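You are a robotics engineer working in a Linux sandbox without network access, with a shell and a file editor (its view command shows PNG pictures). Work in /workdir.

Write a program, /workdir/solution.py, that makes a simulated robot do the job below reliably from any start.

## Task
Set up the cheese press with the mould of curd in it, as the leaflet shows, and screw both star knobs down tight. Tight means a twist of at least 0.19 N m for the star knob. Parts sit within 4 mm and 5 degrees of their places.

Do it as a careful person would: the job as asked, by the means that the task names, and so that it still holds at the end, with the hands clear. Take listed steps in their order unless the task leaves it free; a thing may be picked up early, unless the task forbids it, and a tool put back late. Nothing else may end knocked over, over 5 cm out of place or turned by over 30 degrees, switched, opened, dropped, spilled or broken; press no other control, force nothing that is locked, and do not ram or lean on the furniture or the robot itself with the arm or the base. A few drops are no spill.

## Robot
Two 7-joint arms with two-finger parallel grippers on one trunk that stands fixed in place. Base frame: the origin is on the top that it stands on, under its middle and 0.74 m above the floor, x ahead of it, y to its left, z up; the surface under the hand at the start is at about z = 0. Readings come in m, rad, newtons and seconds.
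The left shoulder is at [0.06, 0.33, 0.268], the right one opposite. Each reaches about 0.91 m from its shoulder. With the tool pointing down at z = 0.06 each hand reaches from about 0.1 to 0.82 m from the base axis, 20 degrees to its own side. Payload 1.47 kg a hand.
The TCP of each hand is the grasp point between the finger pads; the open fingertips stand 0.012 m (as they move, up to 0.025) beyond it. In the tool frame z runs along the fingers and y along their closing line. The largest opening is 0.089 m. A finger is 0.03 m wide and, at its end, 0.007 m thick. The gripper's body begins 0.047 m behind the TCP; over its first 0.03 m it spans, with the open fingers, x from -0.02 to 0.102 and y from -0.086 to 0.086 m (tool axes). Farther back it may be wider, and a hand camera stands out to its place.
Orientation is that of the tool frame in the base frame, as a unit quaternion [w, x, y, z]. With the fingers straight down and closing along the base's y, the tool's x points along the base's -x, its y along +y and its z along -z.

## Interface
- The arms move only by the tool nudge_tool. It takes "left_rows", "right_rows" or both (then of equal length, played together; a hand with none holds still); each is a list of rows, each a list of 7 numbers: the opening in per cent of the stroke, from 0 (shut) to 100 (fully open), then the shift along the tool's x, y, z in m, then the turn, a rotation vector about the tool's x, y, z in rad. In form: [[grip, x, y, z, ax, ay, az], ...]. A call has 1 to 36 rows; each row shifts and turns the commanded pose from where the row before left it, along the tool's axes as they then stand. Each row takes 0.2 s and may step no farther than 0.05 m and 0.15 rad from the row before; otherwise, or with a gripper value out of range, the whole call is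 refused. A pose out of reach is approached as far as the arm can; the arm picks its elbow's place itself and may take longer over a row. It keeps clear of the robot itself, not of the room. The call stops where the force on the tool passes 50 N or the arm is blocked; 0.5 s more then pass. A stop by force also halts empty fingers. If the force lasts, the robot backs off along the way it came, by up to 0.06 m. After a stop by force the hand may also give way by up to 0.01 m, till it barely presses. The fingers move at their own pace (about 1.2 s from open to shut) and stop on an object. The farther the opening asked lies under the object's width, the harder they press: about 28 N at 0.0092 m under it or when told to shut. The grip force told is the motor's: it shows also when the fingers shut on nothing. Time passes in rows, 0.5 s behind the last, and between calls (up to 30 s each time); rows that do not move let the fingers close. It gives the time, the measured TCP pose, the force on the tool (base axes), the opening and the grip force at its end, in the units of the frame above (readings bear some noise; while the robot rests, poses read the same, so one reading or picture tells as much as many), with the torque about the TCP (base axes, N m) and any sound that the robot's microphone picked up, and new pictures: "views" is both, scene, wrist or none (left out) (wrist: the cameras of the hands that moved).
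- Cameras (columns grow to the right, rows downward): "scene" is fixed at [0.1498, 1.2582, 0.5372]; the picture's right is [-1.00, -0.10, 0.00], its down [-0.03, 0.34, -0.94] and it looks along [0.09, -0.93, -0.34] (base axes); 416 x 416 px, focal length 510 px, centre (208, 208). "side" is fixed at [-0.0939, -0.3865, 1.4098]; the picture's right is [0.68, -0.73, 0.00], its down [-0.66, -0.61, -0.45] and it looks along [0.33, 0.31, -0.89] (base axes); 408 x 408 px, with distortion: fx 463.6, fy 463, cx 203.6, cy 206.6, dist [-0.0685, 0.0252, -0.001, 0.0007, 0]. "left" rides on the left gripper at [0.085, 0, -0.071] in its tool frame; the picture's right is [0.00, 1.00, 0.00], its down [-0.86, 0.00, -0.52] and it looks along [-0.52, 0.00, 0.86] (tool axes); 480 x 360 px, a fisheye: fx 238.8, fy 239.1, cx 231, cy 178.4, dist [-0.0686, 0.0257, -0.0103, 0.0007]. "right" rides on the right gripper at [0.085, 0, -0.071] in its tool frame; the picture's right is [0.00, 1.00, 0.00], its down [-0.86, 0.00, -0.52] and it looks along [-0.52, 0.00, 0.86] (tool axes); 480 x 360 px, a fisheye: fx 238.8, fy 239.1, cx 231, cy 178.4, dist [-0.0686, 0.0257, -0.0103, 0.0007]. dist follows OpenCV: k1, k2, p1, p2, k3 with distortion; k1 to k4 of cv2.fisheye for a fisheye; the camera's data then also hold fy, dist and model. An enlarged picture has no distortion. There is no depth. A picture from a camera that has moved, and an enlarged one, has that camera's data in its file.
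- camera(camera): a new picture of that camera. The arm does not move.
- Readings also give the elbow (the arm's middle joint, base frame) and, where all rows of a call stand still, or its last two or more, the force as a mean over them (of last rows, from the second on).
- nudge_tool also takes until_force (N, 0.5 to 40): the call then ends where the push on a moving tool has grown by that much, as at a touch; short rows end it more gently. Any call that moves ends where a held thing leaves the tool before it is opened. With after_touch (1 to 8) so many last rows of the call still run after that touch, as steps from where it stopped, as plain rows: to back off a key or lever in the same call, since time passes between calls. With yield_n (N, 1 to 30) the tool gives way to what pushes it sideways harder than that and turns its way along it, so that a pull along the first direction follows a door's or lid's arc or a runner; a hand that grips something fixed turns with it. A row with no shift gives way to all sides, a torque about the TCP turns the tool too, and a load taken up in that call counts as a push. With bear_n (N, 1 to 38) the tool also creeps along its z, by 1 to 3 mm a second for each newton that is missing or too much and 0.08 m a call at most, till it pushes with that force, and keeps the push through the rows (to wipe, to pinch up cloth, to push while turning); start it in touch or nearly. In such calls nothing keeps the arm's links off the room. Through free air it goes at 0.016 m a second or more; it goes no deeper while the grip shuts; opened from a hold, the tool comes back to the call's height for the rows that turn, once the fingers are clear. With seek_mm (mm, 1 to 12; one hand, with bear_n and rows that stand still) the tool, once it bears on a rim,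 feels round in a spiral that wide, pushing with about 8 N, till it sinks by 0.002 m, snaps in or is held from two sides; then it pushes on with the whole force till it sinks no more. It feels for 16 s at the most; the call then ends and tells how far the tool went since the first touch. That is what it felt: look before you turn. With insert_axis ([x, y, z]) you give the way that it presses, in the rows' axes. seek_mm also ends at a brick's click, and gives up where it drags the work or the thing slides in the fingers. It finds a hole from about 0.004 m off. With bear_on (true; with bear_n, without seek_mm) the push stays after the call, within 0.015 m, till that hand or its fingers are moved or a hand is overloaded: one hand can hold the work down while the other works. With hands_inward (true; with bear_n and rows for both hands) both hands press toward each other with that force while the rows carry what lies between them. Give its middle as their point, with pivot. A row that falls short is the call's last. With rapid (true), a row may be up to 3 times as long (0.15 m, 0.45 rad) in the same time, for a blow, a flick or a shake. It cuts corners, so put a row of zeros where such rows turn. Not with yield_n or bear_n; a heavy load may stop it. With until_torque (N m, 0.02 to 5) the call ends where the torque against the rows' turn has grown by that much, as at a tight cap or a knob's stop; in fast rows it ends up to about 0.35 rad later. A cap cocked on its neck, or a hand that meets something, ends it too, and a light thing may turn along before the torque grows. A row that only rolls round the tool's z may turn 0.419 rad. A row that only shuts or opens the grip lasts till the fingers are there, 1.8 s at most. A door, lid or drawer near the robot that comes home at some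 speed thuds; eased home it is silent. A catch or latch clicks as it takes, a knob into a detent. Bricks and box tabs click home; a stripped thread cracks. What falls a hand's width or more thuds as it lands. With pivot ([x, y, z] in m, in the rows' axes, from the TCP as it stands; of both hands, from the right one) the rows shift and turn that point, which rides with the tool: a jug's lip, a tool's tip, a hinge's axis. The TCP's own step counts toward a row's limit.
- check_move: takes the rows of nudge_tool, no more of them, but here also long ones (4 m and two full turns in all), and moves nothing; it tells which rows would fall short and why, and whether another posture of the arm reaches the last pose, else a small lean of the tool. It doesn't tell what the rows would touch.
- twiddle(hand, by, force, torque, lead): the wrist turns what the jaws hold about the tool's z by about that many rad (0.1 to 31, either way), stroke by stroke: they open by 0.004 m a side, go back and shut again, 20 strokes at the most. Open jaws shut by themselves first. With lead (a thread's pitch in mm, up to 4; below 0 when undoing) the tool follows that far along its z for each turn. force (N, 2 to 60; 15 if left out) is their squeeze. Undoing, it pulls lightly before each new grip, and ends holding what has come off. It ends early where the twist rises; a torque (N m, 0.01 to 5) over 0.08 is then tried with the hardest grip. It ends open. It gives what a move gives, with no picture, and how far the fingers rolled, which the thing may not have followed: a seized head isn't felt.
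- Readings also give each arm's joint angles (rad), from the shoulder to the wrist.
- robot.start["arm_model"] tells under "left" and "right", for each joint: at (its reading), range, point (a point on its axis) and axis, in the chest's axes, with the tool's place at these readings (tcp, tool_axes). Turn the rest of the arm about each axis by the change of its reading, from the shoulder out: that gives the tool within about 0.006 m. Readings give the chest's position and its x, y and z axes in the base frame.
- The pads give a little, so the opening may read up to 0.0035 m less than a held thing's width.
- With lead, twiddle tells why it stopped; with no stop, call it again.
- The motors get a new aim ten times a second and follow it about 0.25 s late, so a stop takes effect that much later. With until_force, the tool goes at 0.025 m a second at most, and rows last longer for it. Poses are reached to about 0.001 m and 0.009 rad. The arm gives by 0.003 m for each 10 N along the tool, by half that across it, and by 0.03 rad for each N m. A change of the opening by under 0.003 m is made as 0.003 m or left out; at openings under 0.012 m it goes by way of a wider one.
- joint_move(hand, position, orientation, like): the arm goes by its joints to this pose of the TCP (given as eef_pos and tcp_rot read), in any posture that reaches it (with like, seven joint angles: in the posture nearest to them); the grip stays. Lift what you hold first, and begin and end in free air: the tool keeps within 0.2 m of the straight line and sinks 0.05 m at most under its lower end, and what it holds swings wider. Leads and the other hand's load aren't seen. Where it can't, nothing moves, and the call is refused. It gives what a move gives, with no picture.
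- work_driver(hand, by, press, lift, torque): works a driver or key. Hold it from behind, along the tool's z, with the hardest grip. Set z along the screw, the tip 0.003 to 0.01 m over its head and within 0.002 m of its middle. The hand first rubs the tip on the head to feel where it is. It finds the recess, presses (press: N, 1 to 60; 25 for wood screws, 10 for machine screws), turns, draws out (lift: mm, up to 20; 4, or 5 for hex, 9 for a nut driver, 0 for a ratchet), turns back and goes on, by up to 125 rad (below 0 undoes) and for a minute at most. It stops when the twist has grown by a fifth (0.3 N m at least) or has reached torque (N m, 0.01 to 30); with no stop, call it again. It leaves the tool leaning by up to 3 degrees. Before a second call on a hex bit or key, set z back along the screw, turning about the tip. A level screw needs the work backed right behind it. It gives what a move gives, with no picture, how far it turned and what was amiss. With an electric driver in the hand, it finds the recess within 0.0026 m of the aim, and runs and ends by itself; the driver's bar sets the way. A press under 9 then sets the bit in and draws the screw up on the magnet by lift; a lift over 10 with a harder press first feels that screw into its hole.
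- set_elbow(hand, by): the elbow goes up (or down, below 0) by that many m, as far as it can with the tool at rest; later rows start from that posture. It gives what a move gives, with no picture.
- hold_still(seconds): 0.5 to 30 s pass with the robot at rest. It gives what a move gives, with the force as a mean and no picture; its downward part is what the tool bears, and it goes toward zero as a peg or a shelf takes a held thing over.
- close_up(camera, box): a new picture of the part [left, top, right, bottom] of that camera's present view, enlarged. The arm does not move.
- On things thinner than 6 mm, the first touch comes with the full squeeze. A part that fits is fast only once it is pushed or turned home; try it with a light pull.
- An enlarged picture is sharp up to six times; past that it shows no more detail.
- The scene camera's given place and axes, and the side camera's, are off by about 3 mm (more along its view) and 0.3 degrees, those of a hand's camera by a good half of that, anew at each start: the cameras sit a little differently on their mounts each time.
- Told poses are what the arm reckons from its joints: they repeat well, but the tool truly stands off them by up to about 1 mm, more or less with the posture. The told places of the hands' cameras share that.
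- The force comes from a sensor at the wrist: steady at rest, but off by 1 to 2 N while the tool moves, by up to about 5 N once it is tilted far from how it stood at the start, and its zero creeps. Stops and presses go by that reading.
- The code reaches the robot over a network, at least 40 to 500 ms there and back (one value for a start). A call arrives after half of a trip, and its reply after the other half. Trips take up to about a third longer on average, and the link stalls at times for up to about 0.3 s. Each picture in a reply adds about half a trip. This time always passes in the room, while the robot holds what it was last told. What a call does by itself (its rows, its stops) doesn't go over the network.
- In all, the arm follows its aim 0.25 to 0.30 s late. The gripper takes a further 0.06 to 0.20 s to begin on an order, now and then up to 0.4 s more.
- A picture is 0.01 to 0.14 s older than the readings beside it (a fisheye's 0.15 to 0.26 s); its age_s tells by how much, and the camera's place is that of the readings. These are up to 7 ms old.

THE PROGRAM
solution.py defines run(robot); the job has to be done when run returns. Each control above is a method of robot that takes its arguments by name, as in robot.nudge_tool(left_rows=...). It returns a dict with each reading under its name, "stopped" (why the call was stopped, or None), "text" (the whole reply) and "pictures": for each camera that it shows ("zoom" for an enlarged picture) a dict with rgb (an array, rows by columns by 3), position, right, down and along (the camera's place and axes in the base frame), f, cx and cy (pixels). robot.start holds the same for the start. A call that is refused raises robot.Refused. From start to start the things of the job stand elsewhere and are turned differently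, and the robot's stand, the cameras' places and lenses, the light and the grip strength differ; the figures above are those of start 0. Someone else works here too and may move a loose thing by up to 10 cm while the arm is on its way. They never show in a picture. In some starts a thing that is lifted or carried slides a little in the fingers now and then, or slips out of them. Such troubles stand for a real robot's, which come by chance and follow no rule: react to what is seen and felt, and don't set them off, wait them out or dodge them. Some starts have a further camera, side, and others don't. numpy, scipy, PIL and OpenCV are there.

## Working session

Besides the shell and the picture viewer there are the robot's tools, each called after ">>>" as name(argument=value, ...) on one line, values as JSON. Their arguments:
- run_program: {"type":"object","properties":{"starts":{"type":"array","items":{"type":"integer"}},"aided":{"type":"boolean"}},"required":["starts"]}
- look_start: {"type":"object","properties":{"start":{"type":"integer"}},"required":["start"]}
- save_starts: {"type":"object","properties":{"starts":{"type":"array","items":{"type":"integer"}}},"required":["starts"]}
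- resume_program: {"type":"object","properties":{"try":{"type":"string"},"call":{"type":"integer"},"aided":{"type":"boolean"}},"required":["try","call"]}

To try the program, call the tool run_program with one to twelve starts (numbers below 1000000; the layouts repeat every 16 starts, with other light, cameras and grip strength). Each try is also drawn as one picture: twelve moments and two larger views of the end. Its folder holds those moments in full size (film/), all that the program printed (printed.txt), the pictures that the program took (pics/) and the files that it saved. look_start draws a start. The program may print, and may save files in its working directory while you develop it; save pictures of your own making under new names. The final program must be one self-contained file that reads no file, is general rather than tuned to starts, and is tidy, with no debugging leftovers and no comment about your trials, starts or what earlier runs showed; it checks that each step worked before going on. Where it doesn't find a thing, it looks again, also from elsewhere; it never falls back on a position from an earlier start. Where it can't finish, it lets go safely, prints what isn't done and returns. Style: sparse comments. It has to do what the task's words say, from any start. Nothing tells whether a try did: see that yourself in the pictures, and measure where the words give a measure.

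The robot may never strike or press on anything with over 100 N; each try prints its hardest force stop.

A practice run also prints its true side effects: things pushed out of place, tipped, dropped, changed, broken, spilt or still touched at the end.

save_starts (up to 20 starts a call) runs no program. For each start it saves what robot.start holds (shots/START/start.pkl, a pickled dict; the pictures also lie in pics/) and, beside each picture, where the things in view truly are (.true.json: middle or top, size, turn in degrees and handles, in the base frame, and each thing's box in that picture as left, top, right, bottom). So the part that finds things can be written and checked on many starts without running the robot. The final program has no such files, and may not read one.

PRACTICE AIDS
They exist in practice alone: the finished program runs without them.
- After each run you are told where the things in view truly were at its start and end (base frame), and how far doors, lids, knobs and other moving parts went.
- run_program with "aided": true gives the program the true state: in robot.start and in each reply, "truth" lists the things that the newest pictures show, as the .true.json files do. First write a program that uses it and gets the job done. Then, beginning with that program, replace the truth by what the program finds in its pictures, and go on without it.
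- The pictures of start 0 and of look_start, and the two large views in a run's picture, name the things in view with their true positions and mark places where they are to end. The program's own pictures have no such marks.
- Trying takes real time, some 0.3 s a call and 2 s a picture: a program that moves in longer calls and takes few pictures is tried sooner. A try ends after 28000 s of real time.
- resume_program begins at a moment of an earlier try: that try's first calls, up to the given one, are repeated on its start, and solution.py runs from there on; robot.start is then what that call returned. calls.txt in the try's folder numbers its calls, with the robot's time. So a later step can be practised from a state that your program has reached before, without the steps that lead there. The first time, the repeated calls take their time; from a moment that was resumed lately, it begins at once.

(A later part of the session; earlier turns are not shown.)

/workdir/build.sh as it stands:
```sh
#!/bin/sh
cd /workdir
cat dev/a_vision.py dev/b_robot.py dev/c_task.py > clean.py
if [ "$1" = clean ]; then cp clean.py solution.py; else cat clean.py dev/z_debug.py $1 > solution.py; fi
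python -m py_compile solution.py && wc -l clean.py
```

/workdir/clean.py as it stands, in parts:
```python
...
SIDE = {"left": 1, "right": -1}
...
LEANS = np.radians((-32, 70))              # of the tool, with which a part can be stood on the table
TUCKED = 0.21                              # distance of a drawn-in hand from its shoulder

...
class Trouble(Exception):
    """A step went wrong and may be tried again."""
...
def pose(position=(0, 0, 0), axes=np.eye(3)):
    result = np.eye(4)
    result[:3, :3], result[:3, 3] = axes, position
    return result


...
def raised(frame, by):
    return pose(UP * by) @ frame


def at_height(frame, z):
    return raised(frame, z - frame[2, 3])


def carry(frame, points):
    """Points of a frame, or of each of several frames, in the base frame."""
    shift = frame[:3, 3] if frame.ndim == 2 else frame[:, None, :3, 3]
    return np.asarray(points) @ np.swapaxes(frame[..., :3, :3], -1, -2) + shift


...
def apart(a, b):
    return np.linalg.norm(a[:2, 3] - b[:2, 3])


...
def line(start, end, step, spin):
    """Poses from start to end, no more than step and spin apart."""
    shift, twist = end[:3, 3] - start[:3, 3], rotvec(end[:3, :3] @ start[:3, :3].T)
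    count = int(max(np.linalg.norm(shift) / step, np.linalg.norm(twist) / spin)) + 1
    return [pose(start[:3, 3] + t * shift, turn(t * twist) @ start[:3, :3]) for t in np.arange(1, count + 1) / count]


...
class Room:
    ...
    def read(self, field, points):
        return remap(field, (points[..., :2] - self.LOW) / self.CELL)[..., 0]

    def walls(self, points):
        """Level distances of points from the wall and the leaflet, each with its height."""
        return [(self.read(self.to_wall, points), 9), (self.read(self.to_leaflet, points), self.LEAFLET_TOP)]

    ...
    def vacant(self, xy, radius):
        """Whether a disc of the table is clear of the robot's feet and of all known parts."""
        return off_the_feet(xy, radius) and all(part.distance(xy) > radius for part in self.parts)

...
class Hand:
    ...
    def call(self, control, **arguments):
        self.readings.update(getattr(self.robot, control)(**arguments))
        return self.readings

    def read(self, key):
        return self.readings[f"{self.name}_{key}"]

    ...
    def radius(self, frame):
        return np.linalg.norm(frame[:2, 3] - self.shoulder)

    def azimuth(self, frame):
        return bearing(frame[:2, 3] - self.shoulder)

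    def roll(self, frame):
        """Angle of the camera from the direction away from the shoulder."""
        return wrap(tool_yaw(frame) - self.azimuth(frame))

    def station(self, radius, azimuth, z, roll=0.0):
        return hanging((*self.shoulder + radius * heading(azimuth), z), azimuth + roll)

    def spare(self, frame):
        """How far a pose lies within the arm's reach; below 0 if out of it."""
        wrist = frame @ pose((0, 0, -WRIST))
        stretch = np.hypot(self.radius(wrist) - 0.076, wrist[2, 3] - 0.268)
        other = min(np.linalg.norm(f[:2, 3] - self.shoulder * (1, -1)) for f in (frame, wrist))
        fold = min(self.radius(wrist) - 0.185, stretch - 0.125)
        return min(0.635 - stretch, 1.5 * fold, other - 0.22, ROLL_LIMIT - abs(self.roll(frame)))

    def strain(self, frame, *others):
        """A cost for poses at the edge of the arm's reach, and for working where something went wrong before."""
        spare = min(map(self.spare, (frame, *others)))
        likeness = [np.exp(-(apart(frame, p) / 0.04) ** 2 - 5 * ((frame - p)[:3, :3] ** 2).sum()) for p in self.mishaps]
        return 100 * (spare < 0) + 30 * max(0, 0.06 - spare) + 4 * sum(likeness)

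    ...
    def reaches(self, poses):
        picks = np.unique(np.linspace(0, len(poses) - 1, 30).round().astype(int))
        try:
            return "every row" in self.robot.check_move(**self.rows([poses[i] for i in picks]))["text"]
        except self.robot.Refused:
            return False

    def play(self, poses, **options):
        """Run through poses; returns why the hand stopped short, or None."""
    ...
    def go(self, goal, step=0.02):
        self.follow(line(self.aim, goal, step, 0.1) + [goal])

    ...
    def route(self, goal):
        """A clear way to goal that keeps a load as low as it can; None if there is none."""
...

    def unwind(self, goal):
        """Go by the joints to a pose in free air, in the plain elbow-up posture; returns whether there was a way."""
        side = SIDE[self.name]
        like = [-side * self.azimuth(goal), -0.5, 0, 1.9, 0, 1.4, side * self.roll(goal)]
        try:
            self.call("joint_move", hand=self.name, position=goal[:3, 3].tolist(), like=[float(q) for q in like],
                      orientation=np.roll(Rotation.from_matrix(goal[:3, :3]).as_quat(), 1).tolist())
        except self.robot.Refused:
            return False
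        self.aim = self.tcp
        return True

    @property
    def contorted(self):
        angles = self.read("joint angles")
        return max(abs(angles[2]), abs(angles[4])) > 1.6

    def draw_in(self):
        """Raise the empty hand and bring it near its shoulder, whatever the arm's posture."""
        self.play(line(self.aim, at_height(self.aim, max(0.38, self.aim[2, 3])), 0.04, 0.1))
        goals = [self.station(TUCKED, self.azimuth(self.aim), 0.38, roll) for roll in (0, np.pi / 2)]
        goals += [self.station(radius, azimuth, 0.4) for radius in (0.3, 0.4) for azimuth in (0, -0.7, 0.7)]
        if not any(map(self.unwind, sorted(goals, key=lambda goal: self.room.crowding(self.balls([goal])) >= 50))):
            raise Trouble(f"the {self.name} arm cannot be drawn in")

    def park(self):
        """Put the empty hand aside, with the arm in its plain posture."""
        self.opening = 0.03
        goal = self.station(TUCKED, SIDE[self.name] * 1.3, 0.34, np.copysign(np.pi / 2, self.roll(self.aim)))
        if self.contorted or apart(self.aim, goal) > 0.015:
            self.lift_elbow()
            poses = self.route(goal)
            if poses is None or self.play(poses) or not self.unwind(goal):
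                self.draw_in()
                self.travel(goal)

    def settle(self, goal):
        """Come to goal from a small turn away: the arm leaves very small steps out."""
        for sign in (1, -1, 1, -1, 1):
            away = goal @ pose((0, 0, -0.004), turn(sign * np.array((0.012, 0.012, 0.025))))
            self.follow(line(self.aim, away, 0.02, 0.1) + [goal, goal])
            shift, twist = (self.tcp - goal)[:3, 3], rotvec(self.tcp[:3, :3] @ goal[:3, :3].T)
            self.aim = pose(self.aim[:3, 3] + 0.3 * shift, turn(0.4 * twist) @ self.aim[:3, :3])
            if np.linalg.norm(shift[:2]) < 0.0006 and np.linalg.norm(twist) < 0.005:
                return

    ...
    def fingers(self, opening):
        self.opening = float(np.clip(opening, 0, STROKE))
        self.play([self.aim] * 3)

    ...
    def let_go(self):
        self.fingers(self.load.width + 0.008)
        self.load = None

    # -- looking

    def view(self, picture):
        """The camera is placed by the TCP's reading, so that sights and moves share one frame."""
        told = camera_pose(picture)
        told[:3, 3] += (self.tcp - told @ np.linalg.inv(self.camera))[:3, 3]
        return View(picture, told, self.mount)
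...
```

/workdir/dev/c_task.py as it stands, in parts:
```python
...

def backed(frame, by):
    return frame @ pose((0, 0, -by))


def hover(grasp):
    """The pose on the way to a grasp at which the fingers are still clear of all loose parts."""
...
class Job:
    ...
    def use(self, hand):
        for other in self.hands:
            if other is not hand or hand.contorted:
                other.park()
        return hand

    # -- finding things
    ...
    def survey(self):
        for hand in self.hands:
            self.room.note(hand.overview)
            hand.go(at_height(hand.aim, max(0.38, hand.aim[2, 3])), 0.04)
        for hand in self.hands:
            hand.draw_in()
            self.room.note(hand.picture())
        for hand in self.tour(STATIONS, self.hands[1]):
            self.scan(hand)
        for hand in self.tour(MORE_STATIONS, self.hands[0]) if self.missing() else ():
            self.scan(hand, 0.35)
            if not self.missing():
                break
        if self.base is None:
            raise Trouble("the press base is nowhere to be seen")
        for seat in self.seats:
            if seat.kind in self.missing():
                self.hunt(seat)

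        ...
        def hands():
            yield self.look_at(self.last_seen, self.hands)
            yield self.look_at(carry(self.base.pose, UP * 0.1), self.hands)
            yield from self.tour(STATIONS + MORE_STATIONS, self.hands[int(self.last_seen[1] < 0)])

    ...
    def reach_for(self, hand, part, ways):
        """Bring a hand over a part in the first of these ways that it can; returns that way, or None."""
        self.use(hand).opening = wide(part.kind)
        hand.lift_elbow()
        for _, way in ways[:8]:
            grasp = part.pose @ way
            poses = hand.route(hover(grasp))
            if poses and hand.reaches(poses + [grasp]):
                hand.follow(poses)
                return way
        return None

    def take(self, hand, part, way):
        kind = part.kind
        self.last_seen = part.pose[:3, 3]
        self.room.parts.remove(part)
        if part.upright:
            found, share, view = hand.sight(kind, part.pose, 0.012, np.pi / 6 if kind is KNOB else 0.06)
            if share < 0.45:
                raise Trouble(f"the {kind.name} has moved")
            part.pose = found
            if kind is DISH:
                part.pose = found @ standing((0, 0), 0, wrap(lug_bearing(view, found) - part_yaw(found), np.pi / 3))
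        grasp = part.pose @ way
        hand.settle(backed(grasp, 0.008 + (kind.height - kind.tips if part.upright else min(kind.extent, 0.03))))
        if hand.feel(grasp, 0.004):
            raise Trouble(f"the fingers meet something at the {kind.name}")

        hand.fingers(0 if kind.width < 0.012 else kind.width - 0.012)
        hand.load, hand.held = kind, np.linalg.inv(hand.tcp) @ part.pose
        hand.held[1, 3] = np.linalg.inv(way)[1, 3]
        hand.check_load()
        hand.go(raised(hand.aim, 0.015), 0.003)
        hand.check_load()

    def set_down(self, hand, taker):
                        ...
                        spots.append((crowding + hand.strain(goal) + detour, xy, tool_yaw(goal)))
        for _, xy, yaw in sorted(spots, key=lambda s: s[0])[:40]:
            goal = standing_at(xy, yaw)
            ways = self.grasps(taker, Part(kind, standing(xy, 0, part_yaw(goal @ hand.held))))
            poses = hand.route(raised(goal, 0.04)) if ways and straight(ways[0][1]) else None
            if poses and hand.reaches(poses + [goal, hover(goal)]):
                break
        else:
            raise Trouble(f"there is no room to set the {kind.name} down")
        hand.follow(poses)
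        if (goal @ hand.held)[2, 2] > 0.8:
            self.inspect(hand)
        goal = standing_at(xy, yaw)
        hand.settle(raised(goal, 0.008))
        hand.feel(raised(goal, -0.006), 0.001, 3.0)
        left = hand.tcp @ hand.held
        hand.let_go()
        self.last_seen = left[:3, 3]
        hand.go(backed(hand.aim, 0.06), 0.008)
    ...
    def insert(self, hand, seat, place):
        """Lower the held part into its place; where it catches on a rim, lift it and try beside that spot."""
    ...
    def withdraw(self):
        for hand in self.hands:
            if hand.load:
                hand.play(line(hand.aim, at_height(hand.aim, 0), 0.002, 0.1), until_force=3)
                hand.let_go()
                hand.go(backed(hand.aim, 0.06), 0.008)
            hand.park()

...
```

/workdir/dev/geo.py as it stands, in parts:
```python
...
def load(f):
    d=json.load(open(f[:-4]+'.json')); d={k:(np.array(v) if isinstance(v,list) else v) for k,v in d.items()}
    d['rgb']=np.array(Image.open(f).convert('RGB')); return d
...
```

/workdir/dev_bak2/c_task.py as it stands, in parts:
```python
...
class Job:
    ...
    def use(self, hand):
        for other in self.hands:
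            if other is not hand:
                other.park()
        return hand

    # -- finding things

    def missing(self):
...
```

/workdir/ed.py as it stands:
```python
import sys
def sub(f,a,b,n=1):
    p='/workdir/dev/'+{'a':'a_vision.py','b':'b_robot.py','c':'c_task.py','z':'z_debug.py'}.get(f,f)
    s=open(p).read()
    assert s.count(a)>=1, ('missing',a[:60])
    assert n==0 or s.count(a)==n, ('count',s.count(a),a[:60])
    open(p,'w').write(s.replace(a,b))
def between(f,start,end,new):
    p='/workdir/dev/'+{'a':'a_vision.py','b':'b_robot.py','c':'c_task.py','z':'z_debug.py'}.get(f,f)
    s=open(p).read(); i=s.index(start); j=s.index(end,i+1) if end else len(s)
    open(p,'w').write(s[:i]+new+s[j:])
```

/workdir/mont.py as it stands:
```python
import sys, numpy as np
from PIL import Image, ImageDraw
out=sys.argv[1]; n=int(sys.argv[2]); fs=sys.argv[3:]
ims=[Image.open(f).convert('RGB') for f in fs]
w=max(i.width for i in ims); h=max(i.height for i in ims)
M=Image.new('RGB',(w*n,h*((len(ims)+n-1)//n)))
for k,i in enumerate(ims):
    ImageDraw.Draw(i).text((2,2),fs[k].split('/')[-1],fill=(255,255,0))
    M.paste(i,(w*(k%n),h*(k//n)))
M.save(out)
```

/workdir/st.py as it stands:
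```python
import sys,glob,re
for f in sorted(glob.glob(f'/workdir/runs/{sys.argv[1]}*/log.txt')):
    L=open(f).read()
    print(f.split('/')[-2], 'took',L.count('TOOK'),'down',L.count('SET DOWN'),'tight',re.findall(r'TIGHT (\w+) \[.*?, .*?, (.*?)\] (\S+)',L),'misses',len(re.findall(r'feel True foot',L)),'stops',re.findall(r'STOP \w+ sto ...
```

>>> run_program(starts=[111,112,113,114,115])

```text
start 111: the program ran to its end; ended at 961 s after 449 calls; force stops 1, the hardest at 69 N; side effects: none; picture: runs/037_start111/film.png
truly, at the start (base frame, m): press base middle [0.419, 0.149, 0.111], turned 132.0 degrees; whey dish middle [0.606, 0.282, 0.012], turned -163.0 degrees; curd mould middle [0.307, -0.037, 0.037], turned -163.0 degrees; follower disc middle [0.278, 0.429, 0.019], turned -177.0 degrees; pusher block middle [0.098, 0.204, 0.032], turned -170.0 degrees; press bar middle [0.298, 0.268, 0.009], turned -136.0 degrees; press spring middle [0.496, 0.52, 0.018], turned 126.0 degrees; thrust washer middle [0.104, -0.051, 0.005], turned -20.0 degrees; press spring middle [0.412, 0.391, 0.018], turned -159.0 degrees; thrust washer middle [0.281, -0.194, 0.005], turned -8.0 degrees; star knob middle [0.194, 0.089, 0.014], turned -178.0 degrees; star knob middle [0.151, -0.108, 0.014], turned 140.0 degrees
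truly, at the end (base frame, m): press base middle [0.419, 0.149, 0.111], turned 132.0 degrees; whey dish middle [0.418, 0.149, 0.042], turned 131.0 degrees; curd mould middle [0.419, 0.149, 0.071], turned -152.0 degrees; follower disc middle [0.419, 0.149, 0.103], turned 150.0 degrees; pusher block middle [0.419, 0.149, 0.129], turned -98.0 degrees; press bar middle [0.418, 0.149, 0.159], turned 132.0 degrees; press spring middle [0.36, 0.215, 0.186], turned 63.0 degrees; thrust washer middle [0.36, 0.214, 0.208], turned 22.0 degrees; press spring middle [0.478, 0.084, 0.186], turned -70.0 degrees; thrust washer middle [0.477, 0.084, 0.208], turned 66.0 degrees; star knob middle [0.478, 0.084, 0.228], turned -20.0 degrees; star knob middle [0.36, 0.215, 0.228], turned -155.0 degrees
The press is set up and both knobs are tight.

start 112: the program ran to its end; ended at 970 s after 527 calls; force stops 0; side effects: none; picture: runs/037_start112/film.png
truly, at the start (base frame, m): press base middle [0.381, 0.02, 0.111], turned -93.0 degrees; whey dish middle [0.41, 0.295, 0.012], turned 30.0 degrees; curd mould middle [0.452, -0.183, 0.037], turned -92.0 degrees; follower disc middle [0.223, 0.22, 0.019], turned -11.0 degrees; pusher block middle [0.556, -0.249, 0.032], turned 94.0 degrees; press bar middle [0.117, 0.038, 0.009], turned -98.0 degrees; press spring middle [0.186, 0.38, 0.018], turned 56.0 degrees; thrust washer middle [0.224, -0.162, 0.005], turned -85.0 degrees; press spring middle [0.219, 0.318, 0.018], turned -154.0 degrees; thrust washer middle [0.413, -0.415, 0.005], turned -168.0 degrees; star knob middle [0.311, -0.338, 0.014], turned 67.0 degrees; star knob middle [0.567, -0.003, 0.014], turned -82.0 degrees; leaflet middle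 [0.655, 0.265, 0.133], turned -85.0 degrees
truly, at the end (base frame, m): press base middle [0.382, 0.02, 0.111], turned -93.0 degrees; whey dish middle [0.381, 0.021, 0.042], turned -87.0 degrees; curd mould middle [0.383, 0.02, 0.071], turned -19.0 degrees; follower disc middle [0.383, 0.021, 0.103], turned -28.0 degrees; pusher block middle [0.382, 0.02, 0.129], turned 121.0 degrees; press bar middle [0.382, 0.02, 0.159], turned 87.0 degrees; press spring middle [0.385, 0.108, 0.186], turned -31.0 degrees; thrust washer middle [0.378, -0.068, 0.208], turned -72.0 degrees; press spring middle [0.378, -0.068, 0.186], turned -101.0 degrees; thrust washer middle [0.385, 0.108, 0.208], turned 144.0 degrees; star knob middle [0.378, -0.068, 0.228], turned 162.0 degrees; star knob middle [0.386, 0.108, 0.228], turned 103.0 degrees
Mishap: the left hand stopped: stopped in row 7 (left hand): the held thing left the tool; the commanded pose is now the measured 
[100 130s] HUNTED whey dish [ 409.72  297.03    0.   -170.14    0.  ] axis [0. 0. 1.] seated False
The press is set up and both knobs are tight.

start 113: the program ran to its end; ended at 1177 s after 535 calls; force stops 0; side effects: none; picture: runs/037_start113/film.png
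truly, at the start (base frame, m): press base middle [0.38, 0.018, 0.111], turned -97.0 degrees; whey dish middle [0.361, 0.282, 0.012], turned 176.0 degrees; curd mould middle [0.535, -0.183, 0.037], turned 172.0 degrees; follower disc middle [0.191, 0.325, 0.019], turned 78.0 degrees; pusher block middle [0.243, -0.306, 0.032], turned -162.0 degrees; press bar middle [0.232, 0.081, 0.009], turned -92.0 degrees; press spring middle [0.172, 0.11, 0.018], turned 23.0 degrees; thrust washer middle [0.326, -0.389, 0.005], turned 74.0 degrees; press spring middle [0.526, 0.06, 0.018], turned 135.0 degrees; thrust washer middle [0.473, -0.364, 0.005], turned -59.0 degrees; star knob middle [0.15, -0.043, 0.014], turned -163.0 degrees; star knob middle [0.342, -0.248, 0.014], turned 176.0 degrees; leaflet middle [0.657, 0.3, 0.133], turned -90.0 degrees
truly, at the end (base frame, m): press base middle [0.38, 0.018, 0.111], turned -97.0 degrees; whey dish middle [0.38, 0.018, 0.042], turned 77.0 degrees; curd mould middle [0.38, 0.018, 0.071], turned -122.0 degrees; follower disc middle [0.381, 0.018, 0.103], turned 41.0 degrees; pusher block middle [0.381, 0.018, 0.129], turned -139.0 degrees; press bar middle [0.38, 0.018, 0.159], turned 83.0 degrees; press spring middle [0.369, -0.069, 0.186], turned 173.0 degrees; thrust washer middle [0.369, -0.069, 0.208], turned 160.0 degrees; press spring middle [0.391, 0.106, 0.186], turned 67.0 degrees; thrust washer middle [0.391, 0.106, 0.208], turned -127.0 degrees; star knob middle [0.369, -0.069, 0.228], turned -145.0 degrees; star knob middle [0.391, 0.105, 0.228], turned -69.0 degrees
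Mishap: the left hand stopped: stopped in row 9 (left hand): the held thing left the tool; the commanded pose is now the measured 
[251 505s] HUNTED press bar [216.92  51.26   0.6  -71.33   3.93] axis [-0.0651 -0.0215  0.9976] seated False
Mishap: the press spring has moved
[294 602s] HUNTED press spring [153.57 101.72   0.    70.46   0.  ] axis [0. 0. 1.] seated False
Mishap: the right hand stopped: stopped in row 6 (right hand): the held thing left the tool; the commanded pose is now the measure
[361 755s] HUNTED thrust washer [ 334.79 -369.21    0.     30.75    0.  ] axis [0. 0. 1.] seated False
The press is set up and both knobs are tight.

start 114: the program ran to its end; ended at 1122 s after 3714 calls; force stops 0; side effects: none; picture: runs/037_start114/film.png
truly, at the start (base frame, m): press base middle [0.417, -0.052, 0.111], turned 73.0 degrees; whey dish middle [0.32, 0.231, 0.012], turned -112.0 degrees; curd mould middle [0.5, -0.297, 0.037], turned 37.0 degrees; follower disc middle [0.29, 0.466, 0.019], turned 102.0 degrees; pusher block middle [0.286, -0.426, 0.032], turned 86.0 degrees; press bar middle [0.215, -0.051, 0.009], turned -86.0 degrees; press spring middle [0.423, 0.359, 0.018], turned -121.0 degrees; thrust washer middle [0.106, -0.254, 0.005], turned -69.0 degrees; press spring middle [0.208, 0.26, 0.018], turned 177.0 degrees; thrust washer middle [0.197, -0.358, 0.005], turned 25.0 degrees; star knob middle [0.114, 0.013, 0.014], turned 58.0 degrees; star knob middle [0.343, -0.266, 0.014], turned 160.0 degrees; leaflet middle [0.619, 0.333, 0.133], turned -84.0 degrees
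truly, at the end (base frame, m): press base middle [0.417, -0.052, 0.111], turned 73.0 degrees; whey dish middle [0.417, -0.052, 0.042], turned 133.0 degrees; curd mould middle [0.418, -0.052, 0.071], turned 110.0 degrees; follower disc middle [0.418, -0.052, 0.103], turned 25.0 degrees; pusher block middle [0.417, -0.052, 0.129], turned 144.0 degrees; press bar middle [0.417, -0.051, 0.159], turned -107.0 degrees; press spring middle [0.392, -0.136, 0.186], turned -30.0 degrees; thrust washer middle [0.107, -0.253, 0.005], turned -70.0 degrees; press spring middle [0.443, 0.033, 0.186], turned 126.0 degrees; thrust washer middle [0.392, -0.135, 0.208], turned 81.0 degrees; star knob middle [0.114, 0.013, 0.014], turned 58.0 degrees; star knob middle [0.343, -0.266, 0.014], turned 160.0 degrees
Mishap: the right hand stopped: it fell short
Mishap: there is no room to set the thrust washer down
Mishap: there is no room to set the thrust washer down
Mishap: there is no room to set the thrust washer down
Mishap: there is no room to set the thrust washer down
Mishap: there is no room to set the thrust washer down
Mishap: there is no room to set the thrust washer down
Mishap: there is no room to set the thrust washer down
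Not done: thrust washer, star knob, star knob

start 115: the program ran to its end; ended at 950 s after 551 calls; force stops 0; side effects: none; picture: runs/037_start115/film.png
truly, at the start (base frame, m): press base middle [0.407, -0.117, 0.111], turned 172.0 degrees; whey dish middle [0.4, 0.185, 0.012], turned 132.0 degrees; curd mould middle [0.387, -0.448, 0.037], turned -104.0 degrees; follower disc middle [0.147, 0.103, 0.019], turned -4.0 degrees; pusher block middle [0.191, -0.429, 0.032], turned 33.0 degrees; press bar middle [0.228, -0.1, 0.009], turned -90.0 degrees; press spring middle [0.294, 0.323, 0.018], turned 47.0 degrees; thrust washer middle [0.244, -0.344, 0.005], turned -33.0 degrees; press spring middle [0.271, 0.112, 0.018], turned -84.0 degrees; thrust washer middle [0.559, -0.265, 0.005], turned 0.0 degrees; star knob middle [0.171, -0.177, 0.014], turned 5.0 degrees; star knob middle [0.285, -0.27, 0.014], turned 149.0 degrees; leaflet middle [0.632, 0.225, 0.133], turned -83.0 degrees
truly, at the end (base frame, m): press base middle [0.407, -0.117, 0.111], turned 172.0 degrees; whey dish middle [0.407, -0.117, 0.042], turned 172.0 degrees; curd mould middle [0.407, -0.117, 0.071], turned -80.0 degrees; follower disc middle [0.408, -0.117, 0.103], turned 18.0 degrees; pusher block middle [0.407, -0.117, 0.129], turned 129.0 degrees; press bar middle [0.407, -0.117, 0.159], turned -8.0 degrees; press spring middle [0.32, -0.104, 0.186], turned 16.0 degrees; thrust washer middle [0.32, -0.105, 0.208], turned 0.0 degrees; press spring middle [0.494, -0.129, 0.186], turned -1.0 degrees; thrust washer middle [0.494, -0.129, 0.208], turned 142.0 degrees; star knob middle [0.32, -0.105, 0.228], turned -53.0 degrees; star knob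 middle [0.494, -0.13, 0.228], turned -99.0 degrees
Mishap: the pusher block is not properly in the fingers
[182 278s] HUNTED pusher block [ 216.13 -487.68    0.    164.86    0.  ] axis [0. 0. 1.] seated False
Mishap: the right hand stopped: stopped in row 6 (right hand): the held thing left the tool; the commanded pose is now the measure
[224 351s] HUNTED press bar [229.4  -99.52   0.   -89.72   0.  ] axis [0. 0. 1.] seated False
Mishap: the right hand stopped: stopped in row 5 (right hand): the held thing left the tool; the commanded pose is now the measure
[248 386s] HUNTED press bar [ 245.22 -102.43    0.     98.6     0.  ] axis [0. 0. 1.] seated False
Mishap: the left hand stopped: stopped in row 22 (left hand): the held thing left the tool; the commanded pose is now the measured
[319 528s] HUNTED press spring [330.95  41.06   0.    96.09   0.  ] axis [0. 0. 1.] seated False
The press is set up and both knobs are tight.
```

```bash
cd /workdir; python st.py 037; grep -h "REFUSED\|SHORT" runs/037*/log.txt | cut -c1-220 | head -12; grep -n -B8 -A6 "STOP.*force" runs/037_start111/log.txt | cut -c1-250 | head -30; echo; grep -n -B7 -A9 "TROUBLE the right hand stopped" runs/037_start114/log.txt | cut -c1-330
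```

```text
037_start111 took 12 down 1 tight [('True', '0.3', '0.0'), ('True', '0.29', '-0.02')] misses 6 stops ['the arm was blocked; the commanded pose ', 'the arm was blocked; the commanded pose ', 'the force on the tool passed its limit a', 'the arm was blocked; the commanded pose ']
037_start112 took 14 down 3 tight [('True', '0.27', '-0.02'), ('True', '0.26', '-0.03')] misses 14 stops []
037_start113 took 15 down 2 tight [('True', '0.31', '0.0'), ('True', '0.3', '-0.01')] misses 10 stops []
037_start114 took 10 down 2 tight [] misses 6 stops []
037_start115 took 15 down 2 tight [('True', '0.3', '0.0'), ('True', '0.28', '-0.01')] misses 7 stops []
[454 819s] SHORT right [ 121.8 -535.3  341.2 -163.9    0. ] for [ 116.17 -532.35  340.   -164.48    0.  ] [-0.658, -0.99, -0.323, 2.403, -0.271, 1.698, 1.984]
[531 1168s] SHORT right [ 121.9  -534.4   342.2  -164.02    0.41] for [ 116.17 -532.35  340.   -164.48    0.  ] [-0.396, -1.077, -0.424, 2.389, -0.386, 1.775, 2.173]
[326 545s] SHORT right [ 108.5  -250.1    32.9    59.98   29.95] for [ 108.26 -250.08   45.87   60.     30.  ] [0.586, -0.471, 0.586, 3.089, 0.302, 1.016, -0.23]
[327 546s] SHORT right [ 108.5  -250.1    32.9    59.98   29.95] for [ 108.26 -250.08   45.87   60.     30.  ] [0.586, -0.471, 0.586, 3.089, 0.302, 1.016, -0.23]
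[330 549s] SHORT right [ 108.5  -250.1    32.9    59.98   29.95] for [ 108.5  -250.1    90.8    59.98   29.95] [0.586, -0.471, 0.586, 3.089, 0.302, 1.016, -0.23]
[813 628s] SHORT right [ 108.5  -250.1    32.9    59.98   29.95] for [ 108.5  -250.1    90.8    59.98   29.95] [0.586, -0.471, 0.586, 3.089, 0.302, 1.016, -0.23]
[1296 707s] SHORT right [ 108.5  -250.1    32.9    59.98   29.95] for [ 108.5  -250.1    90.8    59.98   29.95] [0.586, -0.471, 0.586, 3.089, 0.302, 1.016, -0.23]
[1779 787s] SHORT right [ 108.5  -250.1    32.9    59.98   29.95] for [ 108.5  -250.1    90.8    59.98   29.95] [0.586, -0.471, 0.586, 3.089, 0.302, 1.016, -0.23]
[2262 867s] SHORT right [ 108.5  -250.1    32.9    59.98   29.95] for [ 108.5  -250.1    90.8    59.98   29.95] [0.586, -0.471, 0.586, 3.089, 0.302, 1.016, -0.23]
[2745 950s] SHORT right [ 108.5  -250.1    32.9    59.98   29.95] for [ 108.5  -250.1    90.8    59.98   29.95] [0.586, -0.471, 0.586, 3.089, 0.302, 1.016, -0.23]
[3228 1032s] SHORT right [ 108.5  -250.1    32.9    59.98   29.95] for [ 108.5  -250.1    90.8    59.98   29.95] [0.586, -0.471, 0.586, 3.089, 0.302, 1.016, -0.23]
274-[352 730s] fingers 0.026 err [0.1 0.1 0.1] rot [-2.  3. -0.] F [-0.1  0.6 -0.2] w 0.0371 gf 27.3
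275-[357 745s] fingers 0.026 err [ 0.2 -0.   0.6] rot [ 0.  3. -0.] F [ 0.9  0.1 -0.1] w 0.0371 gf 27.8
276-[362 757s] fingers 0.026 err [ 0.1 -0.   0.1] rot [4. 1. 2.] F [0.3 0.4 0.1] w 0.0371 gf 28.5
277-[367 772s] fingers 0.026 err [ 0.2 -0.1  0.1] rot [2. 1. 2.] F [ 0.3  0.6 -0.2] w 0.0371 gf 28.4
278-[368 774s] STOP nudge_tool stopped in row 6 (left hand): the torque grew by the amount asked; the commanded pose is now the measured one
279-[372 779s] TIGHT True [-0.06, 0.08, 0.3] 0.0
280-[373 781s] fingers 0.056 err [ 0.1  0.  -0.3] rot [ 2. -0.  7.] F [0.4 0.4 0.1] w 0.0562 gf 0.0
281-[375 785s] elbow [-2.517  0.941  2.344  2.347 -0.754  2.368 -0.702] [-3.039  0.661  2.634  2.402 -0.691  2.08  -1.03 ] err [0.1 0.1 0. ] rot [ 1.  1. -3.] F [ 0.9 -0.3 -0.5] w 0.0299 gf 0.1
282:[378 792s] STOP joint_move stopped (right hand): the force on the tool passed its limit at 69 N (the readings are from after the stop); the commanded pose is now the measured one
283-[378 792s] unwind right [-1.78   0.452  1.876  2.421 -1.035  2.56  -0.419]
284-[382 797s] match 132 star knob 0.88 [ 150.76 -108.07    0.     19.52    0.  ] d [1.58 1.67 0.  ]
285-[386 804s] settle err [-0.2  0.   0.2] rot [ 2. -0.  1.] F [0.1 0.3 0. ] w 0.0562 gf 0.0
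286-[387 806s] feel False foot [ 150.2  -108.2    32.1  -100.3     0.16] err [-0.6 -0.1  0. ] rot [ 3. -0.  3.] F [ 0.4  0.6 -0.3] w 0.0562 gf 0.0
287-[388 808s] fingers 0.026 err [-0.6 -0.   0.2] rot [ 3. -0.  3.] F [0.2 0.6 0.1] w 0.0371 gf 28.0
288-[389 811s] TOOK left star knob lean 0 held [-0.0419 -0.     32.3001] q [ 0.726  0.304  0.63   2.318 -0.318  0.602 -0.152]

258-[316 531s] === FITTED thrust washer [ 392.35 -135.28  204.     57.95    0.  ] rel base [-87.5311  -0.4222 204.    ]
259-[320 535s] match 135 thrust washer 1.00 [ 106.85 -252.52    0.      0.      0.  ] d [-0.5  -0.61  0.  ]
260-[323 540s] settle err [ 0.1 -0.1 -0.1] rot [ 1. -0. -0.] F [1.1 0.1 1.1] w 0.0479 gf 0.1
261-[324 541s] feel False foot [ 108.6  -249.7    30.8    59.98   29.95] err [ 0.3  0.4 -0.1] rot [ 1. -0. -1.] F [1.3 0.7 1.4] w 0.0479 gf 0.0
262-[325 543s] fingers 0.018 err [ 0.3  0.4 -0.1] rot [ 1. -0. -1.] F [1.3 0.7 1.5] w 0.0299 gf 23.7
263-[326 545s] SHORT right [ 108.5  -250.1    32.9    59.98   29.95] for [ 108.26 -250.08   45.87   60.     30.  ] [0.586, -0.471, 0.586, 3.089, 0.302, 1.016, -0.23]
264-[327 546s] SHORT right [ 108.5  -250.1    32.9    59.98   29.95] for [ 108.26 -250.08   45.87   60.     30.  ] [0.586, -0.471, 0.586, 3.089, 0.302, 1.016, -0.23]
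265:[327 546s] TROUBLE the right hand stopped: it fell short
266-Mishap: the right hand stopped: it fell short
267-[330 549s] SHORT right [ 108.5  -250.1    32.9    59.98   29.95] for [ 108.5  -250.1    90.8    59.98   29.95] [0.586, -0.471, 0.586, 3.089, 0.302, 1.016, -0.23]
268-[331 549s] check: right hand would fall short: row 1, 2 (row 1: the arm would meet the robot's body; short by 0.021 m and 0.0 rad; another posture of the arm reaches the last pose)
269-[332 549s] check: right hand would fall short: row 1, 2 (row 1: the arm would meet the robot's body; short by 0.021 m and 0.0 rad; another posture of the arm reaches the last pose)
270-[333 549s] check: right hand would fall short: row 1, 2, 3, 4, 5 (row 1: the arm would meet the robot's body; short by 0.024 m and 0.0 rad; another posture of the arm reaches the last pose)
271-[334 549s] check: right hand would fall short: row 1, 2, 3, 4, 5 (row 1: the arm would meet the robot's body; short by 0.024 m and 0.0 rad; another posture of the arm reaches the last pose)
272-[335 549s] check: right hand would fall short: row 1, 2, 3, 4, 5, 6, 7, 8, 9, 10 (row 1: the arm would meet the robot's body; short by 0.024 m and 0.0 rad; another posture of the arm reaches the last pose)
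273-[336 549s] check: right hand would fall short: row 1, 2, 3, 4, 5, 6, 7, 8, 9, 10 (row 1: the arm would meet the robot's body; short by 0.024 m and 0.0 rad; another posture of the arm reaches the last pose)
274-[337 549s] check: right hand would fall short: row 1, 2 (row 1: the arm would meet the robot's body; short by 0.021 m and 0.0 rad; another posture of the arm reaches the last pose)
```

```bash
cd /workdir; grep -n -B2 -A2 "STOP.*blocked" runs/037_start111/log.txt | cut -c1-230; grep "unwind" runs/037_start111/log.txt | cut -c1-120;  python mont.py m.png 3 runs/037_start111/film/{03,06,09}*.png
```

```text
220-[275 542s] match 112 thrust washer 0.82 [476.77  84.24 204.    71.89   0.  ] d [-0.83  0.64  0.  ]
221-[275 542s] === FITTED thrust washer [477.6   83.6  204.    71.89   0.  ] rel base [-88.2776  -0.327  204.    ]
222:[278 553s] STOP joint_move stopped (right hand): the arm was blocked; the commanded pose is now the measured one
223-[278 553s] unwind right [-2.321  1.18   2.379  2.283 -0.511  2.302 -0.574]
224-[283 564s] match 113 thrust washer 1.00 [104.61 -50.4    0.     0.     0.  ] d [1.35 1.99 0.  ]
--
246-[306 618s] unwind left [-0.869 -0.967 -0.23   2.423 -0.187  1.67  -1.292]
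247-[307 620s] elbow [-2.321  1.18   2.379  2.283 -0.511  2.302 -0.574] [-3.002  0.77   2.655  2.347 -0.396  2.009 -1.14 ] err [ 0.   0.1 -0.3] rot [ 2.  1. -0.] F [ 0.7 -0.2 -0.3] w 0.0299 gf 0.0
248:[310 626s] STOP joint_move stopped (right hand): the arm was blocked; the commanded pose is now the measured one
249-[310 626s] unwind right [-2.517  0.941  2.344  2.347 -0.754  2.368 -0.702]
250-[314 635s] match 123 star knob 0.79 [193.75  88.63   0.     2.03   0.  ] d [0.82 1.42 0.  ]
--
314-The press is set up and both knobs are tight.
315-[446 953s] unwind left [-0.867 -0.962 -0.23   2.421 -0.188  1.67  -1.293]
316:[449 961s] STOP joint_move stopped (right hand): the arm was blocked; the commanded pose is now the measured one
317-[449 961s] unwind right [-1.819  0.262  1.894  2.286 -0.773  2.243 -0.311]
318-[449 961s] end
[4 8s] unwind left [-0.555 -0.885  0.089  2.288  0.07   1.737 -0.115]
[7 14s] unwind right [ 0.653 -0.883  0.098  2.286  0.075  1.737 -0.119]
[11 19s] unwind left [-0.867 -0.965 -0.227  2.423 -0.188  1.67  -1.292]
[29 53s] unwind right [-0.867 -0.962 -0.229  2.421 -0.19   1.67  -1.286]
[241 482s] unwind left [-0.869 -0.967 -0.229  2.424 -0.19   1.667 -1.293]
[278 553s] unwind right [-2.321  1.18   2.379  2.283 -0.511  2.302 -0.574]
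[306 618s] unwind left [-0.869 -0.967 -0.23   2.423 -0.187  1.67  -1.292]
[310 626s] unwind right [-2.517  0.941  2.344  2.347 -0.754  2.368 -0.702]
[378 792s] unwind right [-1.78   0.452  1.876  2.421 -1.035  2.56  -0.419]
[446 953s] unwind left [-0.867 -0.962 -0.23   2.421 -0.188  1.67  -1.293]
[449 961s] unwind right [-1.819  0.262  1.894  2.286 -0.773  2.243 -0.311]
```

View /workdir/m.png

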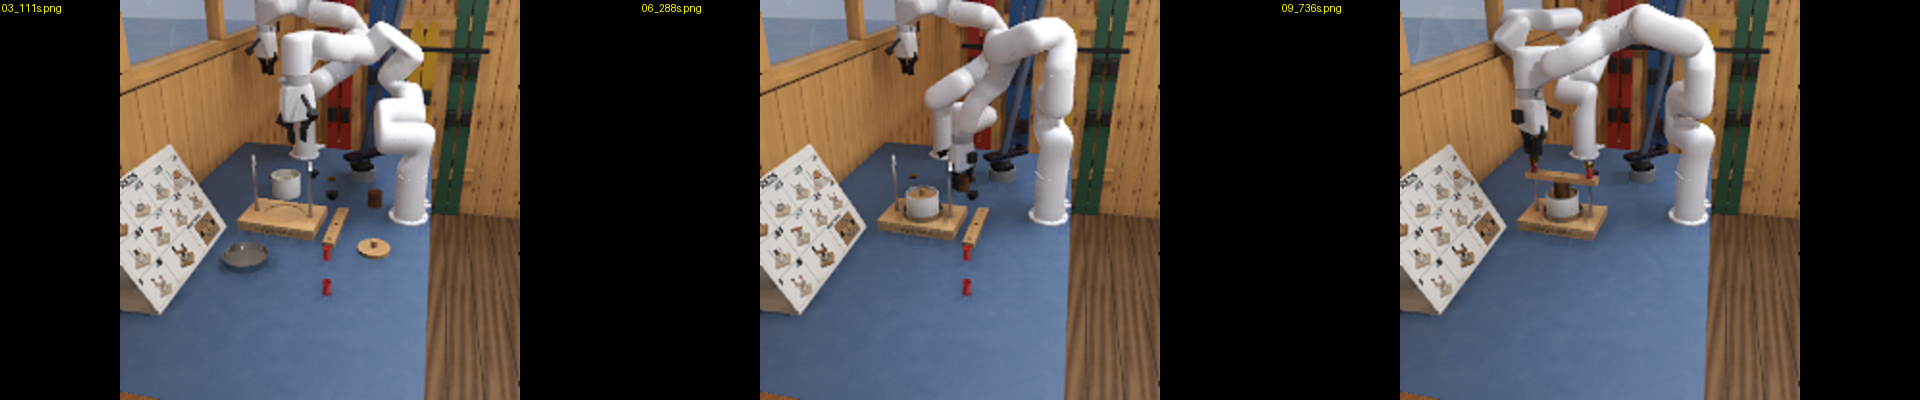

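```bash
cd /workdir; cat > /tmp/p6.py <<'E'
import sys; sys.path.insert(0,'/workdir')
from ed import *
sub('b','''        stretch = np.hypot(self.radius(wrist) - 0.076, wrist[2, 3] - 0.268)
''','''        x, y, z = carry(np.linalg.inv(wrist), (*self.shoulder, 0.268))
        stretch = np.hypot(np.hypot(x, y) - 0.076, z)
''')
sub('b','stretch - 0.125)','stretch - 0.135)')
sub('b','return 100 * (spare < 0) + 30 * max(0, 0.06 - spare) + 4 * sum(likeness)','return 100 * (spare < 0) + 60 * max(0, 0.06 - spare) + 4 * sum(likeness)')
between('b','    def unwind(self','    def settle(self','''    def unwind(self, goal):
        """Go by the joints to a pose in free air, in the plain elbow-up posture; returns whether it got there."""
        side = SIDE[self.name]
        like = [-side * self.azimuth(goal), -0.5, 0, 1.9, 0, 1.4, side * self.roll(goal)]
        try:
            self.call("joint_move", hand=self.name, position=goal[:3, 3].tolist(), like=[float(q) for q in like],
                      orientation=np.roll(Rotation.from_matrix(goal[:3, :3]).as_quat(), 1).tolist())
        except self.robot.Refused:
            return False
        self.aim = self.tcp
        return not self.readings["stopped"]

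    def rise(self):
        self.play(line(self.aim, at_height(self.aim, max(0.38, self.aim[2, 3])), 0.04, 0.1))

    def straighten(self):
        """Bring the empty arm into its plain posture. The hand may swing wide, so this is done far from the walls."""
        def cost(goal):
            return apart(goal, self.aim) - 5 * min(0.3, self.room.read(self.room.to_wall, goal[None, :3, 3])[0])

        goals = [self.station(radius, azimuth, 0.42) for radius in (0.32, 0.4) for azimuth in np.linspace(-1.2, 1.2, 9)]
        self.opening = 0.03
        for goal in sorted((goal for goal in goals if self.spare(goal) > 0.04), key=cost)[:4]:
            poses = self.route(goal)
            if poses is None or self.play(poses):
                self.rise()
            if self.unwind(goal):
                return
        raise Trouble(f"the {self.name} arm cannot be straightened")

    @property
    def contorted(self):
        angles = self.read("joint angles")
        return max(abs(angles[2]), abs(angles[4])) > 1.2

    def park(self):
        """Put the empty hand aside."""
        self.opening = 0.03
        goal = self.station(TUCKED, SIDE[self.name] * 1.3, 0.34, np.copysign(np.pi / 2, self.roll(self.aim)))
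        for attempt in range(3):
            if apart(self.aim, goal) < 0.04:
                return
            if attempt or self.contorted:
                self.straighten()
            self.play(self.route(goal) or [])
        raise Trouble(f"the {self.name} hand cannot be put aside")

''')
sub('b','''        self.fingers(self.load.width + 0.008)
        self.load = None
''','''        self.fingers(self.load.width + 0.008)
        self.load = None

    def put_down(self):
        """Leave the load on whatever is under it."""
        self.play(line(self.aim, raised(self.aim, -0.01 - self.foot), 0.002, 0.1), until_force=3)
        self.let_go()
        self.go(backed(self.aim, 0.06), 0.008)
''')
sub('c','''def backed(frame, by):
    return frame @ pose((0, 0, -by))


''','')
sub('a','''def at_height(frame, z):''','''def backed(frame, by):
    return frame @ pose((0, 0, -by))


def at_height(frame, z):''')
sub('c','''            if other is not hand or hand.contorted:
                other.park()
        return hand
''','''            if other is not hand:
                other.park()
        if hand.contorted:
            hand.straighten()
        return hand
''')
sub('c','''            hand.go(at_height(hand.aim, max(0.38, hand.aim[2, 3])), 0.04)
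        for hand in self.hands:
            hand.draw_in()
''','''            hand.rise()
        for hand in self.hands if self.base is None and not self.hands[0].mishaps else ():
            hand.unwind(hand.station(TUCKED, hand.azimuth(hand.aim), 0.38))
''')
sub('c','hand.reaches(poses + [grasp])','hand.reaches(poses + [grasp, backed(grasp, LIFT), raised(backed(grasp, LIFT), 0.04)])')
sub('c','hand.go(raised(hand.aim, 0.015), 0.003)','hand.go(backed(hand.aim, LIFT), 0.003)')
sub('a','''TUCKED = 0.21 ''','''LIFT = 0.018                               # of a part just taken, back along the tool
TUCKED = 0.21 ''')
sub('b','''        picks = np.unique(np.linspace(0, len(poses) - 1, 30).round().astype(int))
''','''        picks = np.unique(np.r_[np.linspace(0, len(poses) - 1, 30).round(), np.arange(len(poses))[-4:]]).astype(int)
''')
sub('c','''        else:
            raise Trouble(f"there is no room to set the {kind.name} down")
''','''        else:
            if self.room.vacant(start[:2, 3], kind.extent):
                hand.put_down()
            raise Trouble(f"there is no room to set the {kind.name} down")
''')
sub('c','''                hand.play(line(hand.aim, at_height(hand.aim, 0), 0.002, 0.1), until_force=3)
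                hand.let_go()
                hand.go(backed(hand.aim, 0.06), 0.008)
''','''                hand.put_down()
''')
E
python /tmp/p6.py; ./build.sh; sed -n '/def survey/,/def look_at/p' dev/c_task.py
```

```text
1608 clean.py
    def survey(self):
        for hand in self.hands:
            self.room.note(hand.overview)
            hand.rise()
        for hand in self.hands if self.base is None and not self.hands[0].mishaps else ():
            hand.unwind(hand.station(TUCKED, hand.azimuth(hand.aim), 0.38))
            self.room.note(hand.picture())
        for hand in self.tour(STATIONS, self.hands[1]):
            self.scan(hand)
        for hand in self.tour(MORE_STATIONS, self.hands[0]) if self.missing() else ():
            self.scan(hand, 0.35)
            if not self.missing():
                break
        if self.base is None:
            raise Trouble("the press base is nowhere to be seen")
        for seat in self.seats:
            if seat.kind in self.missing():
                self.hunt(seat)

    def look_at(self, point, hands, unlike=None):
```

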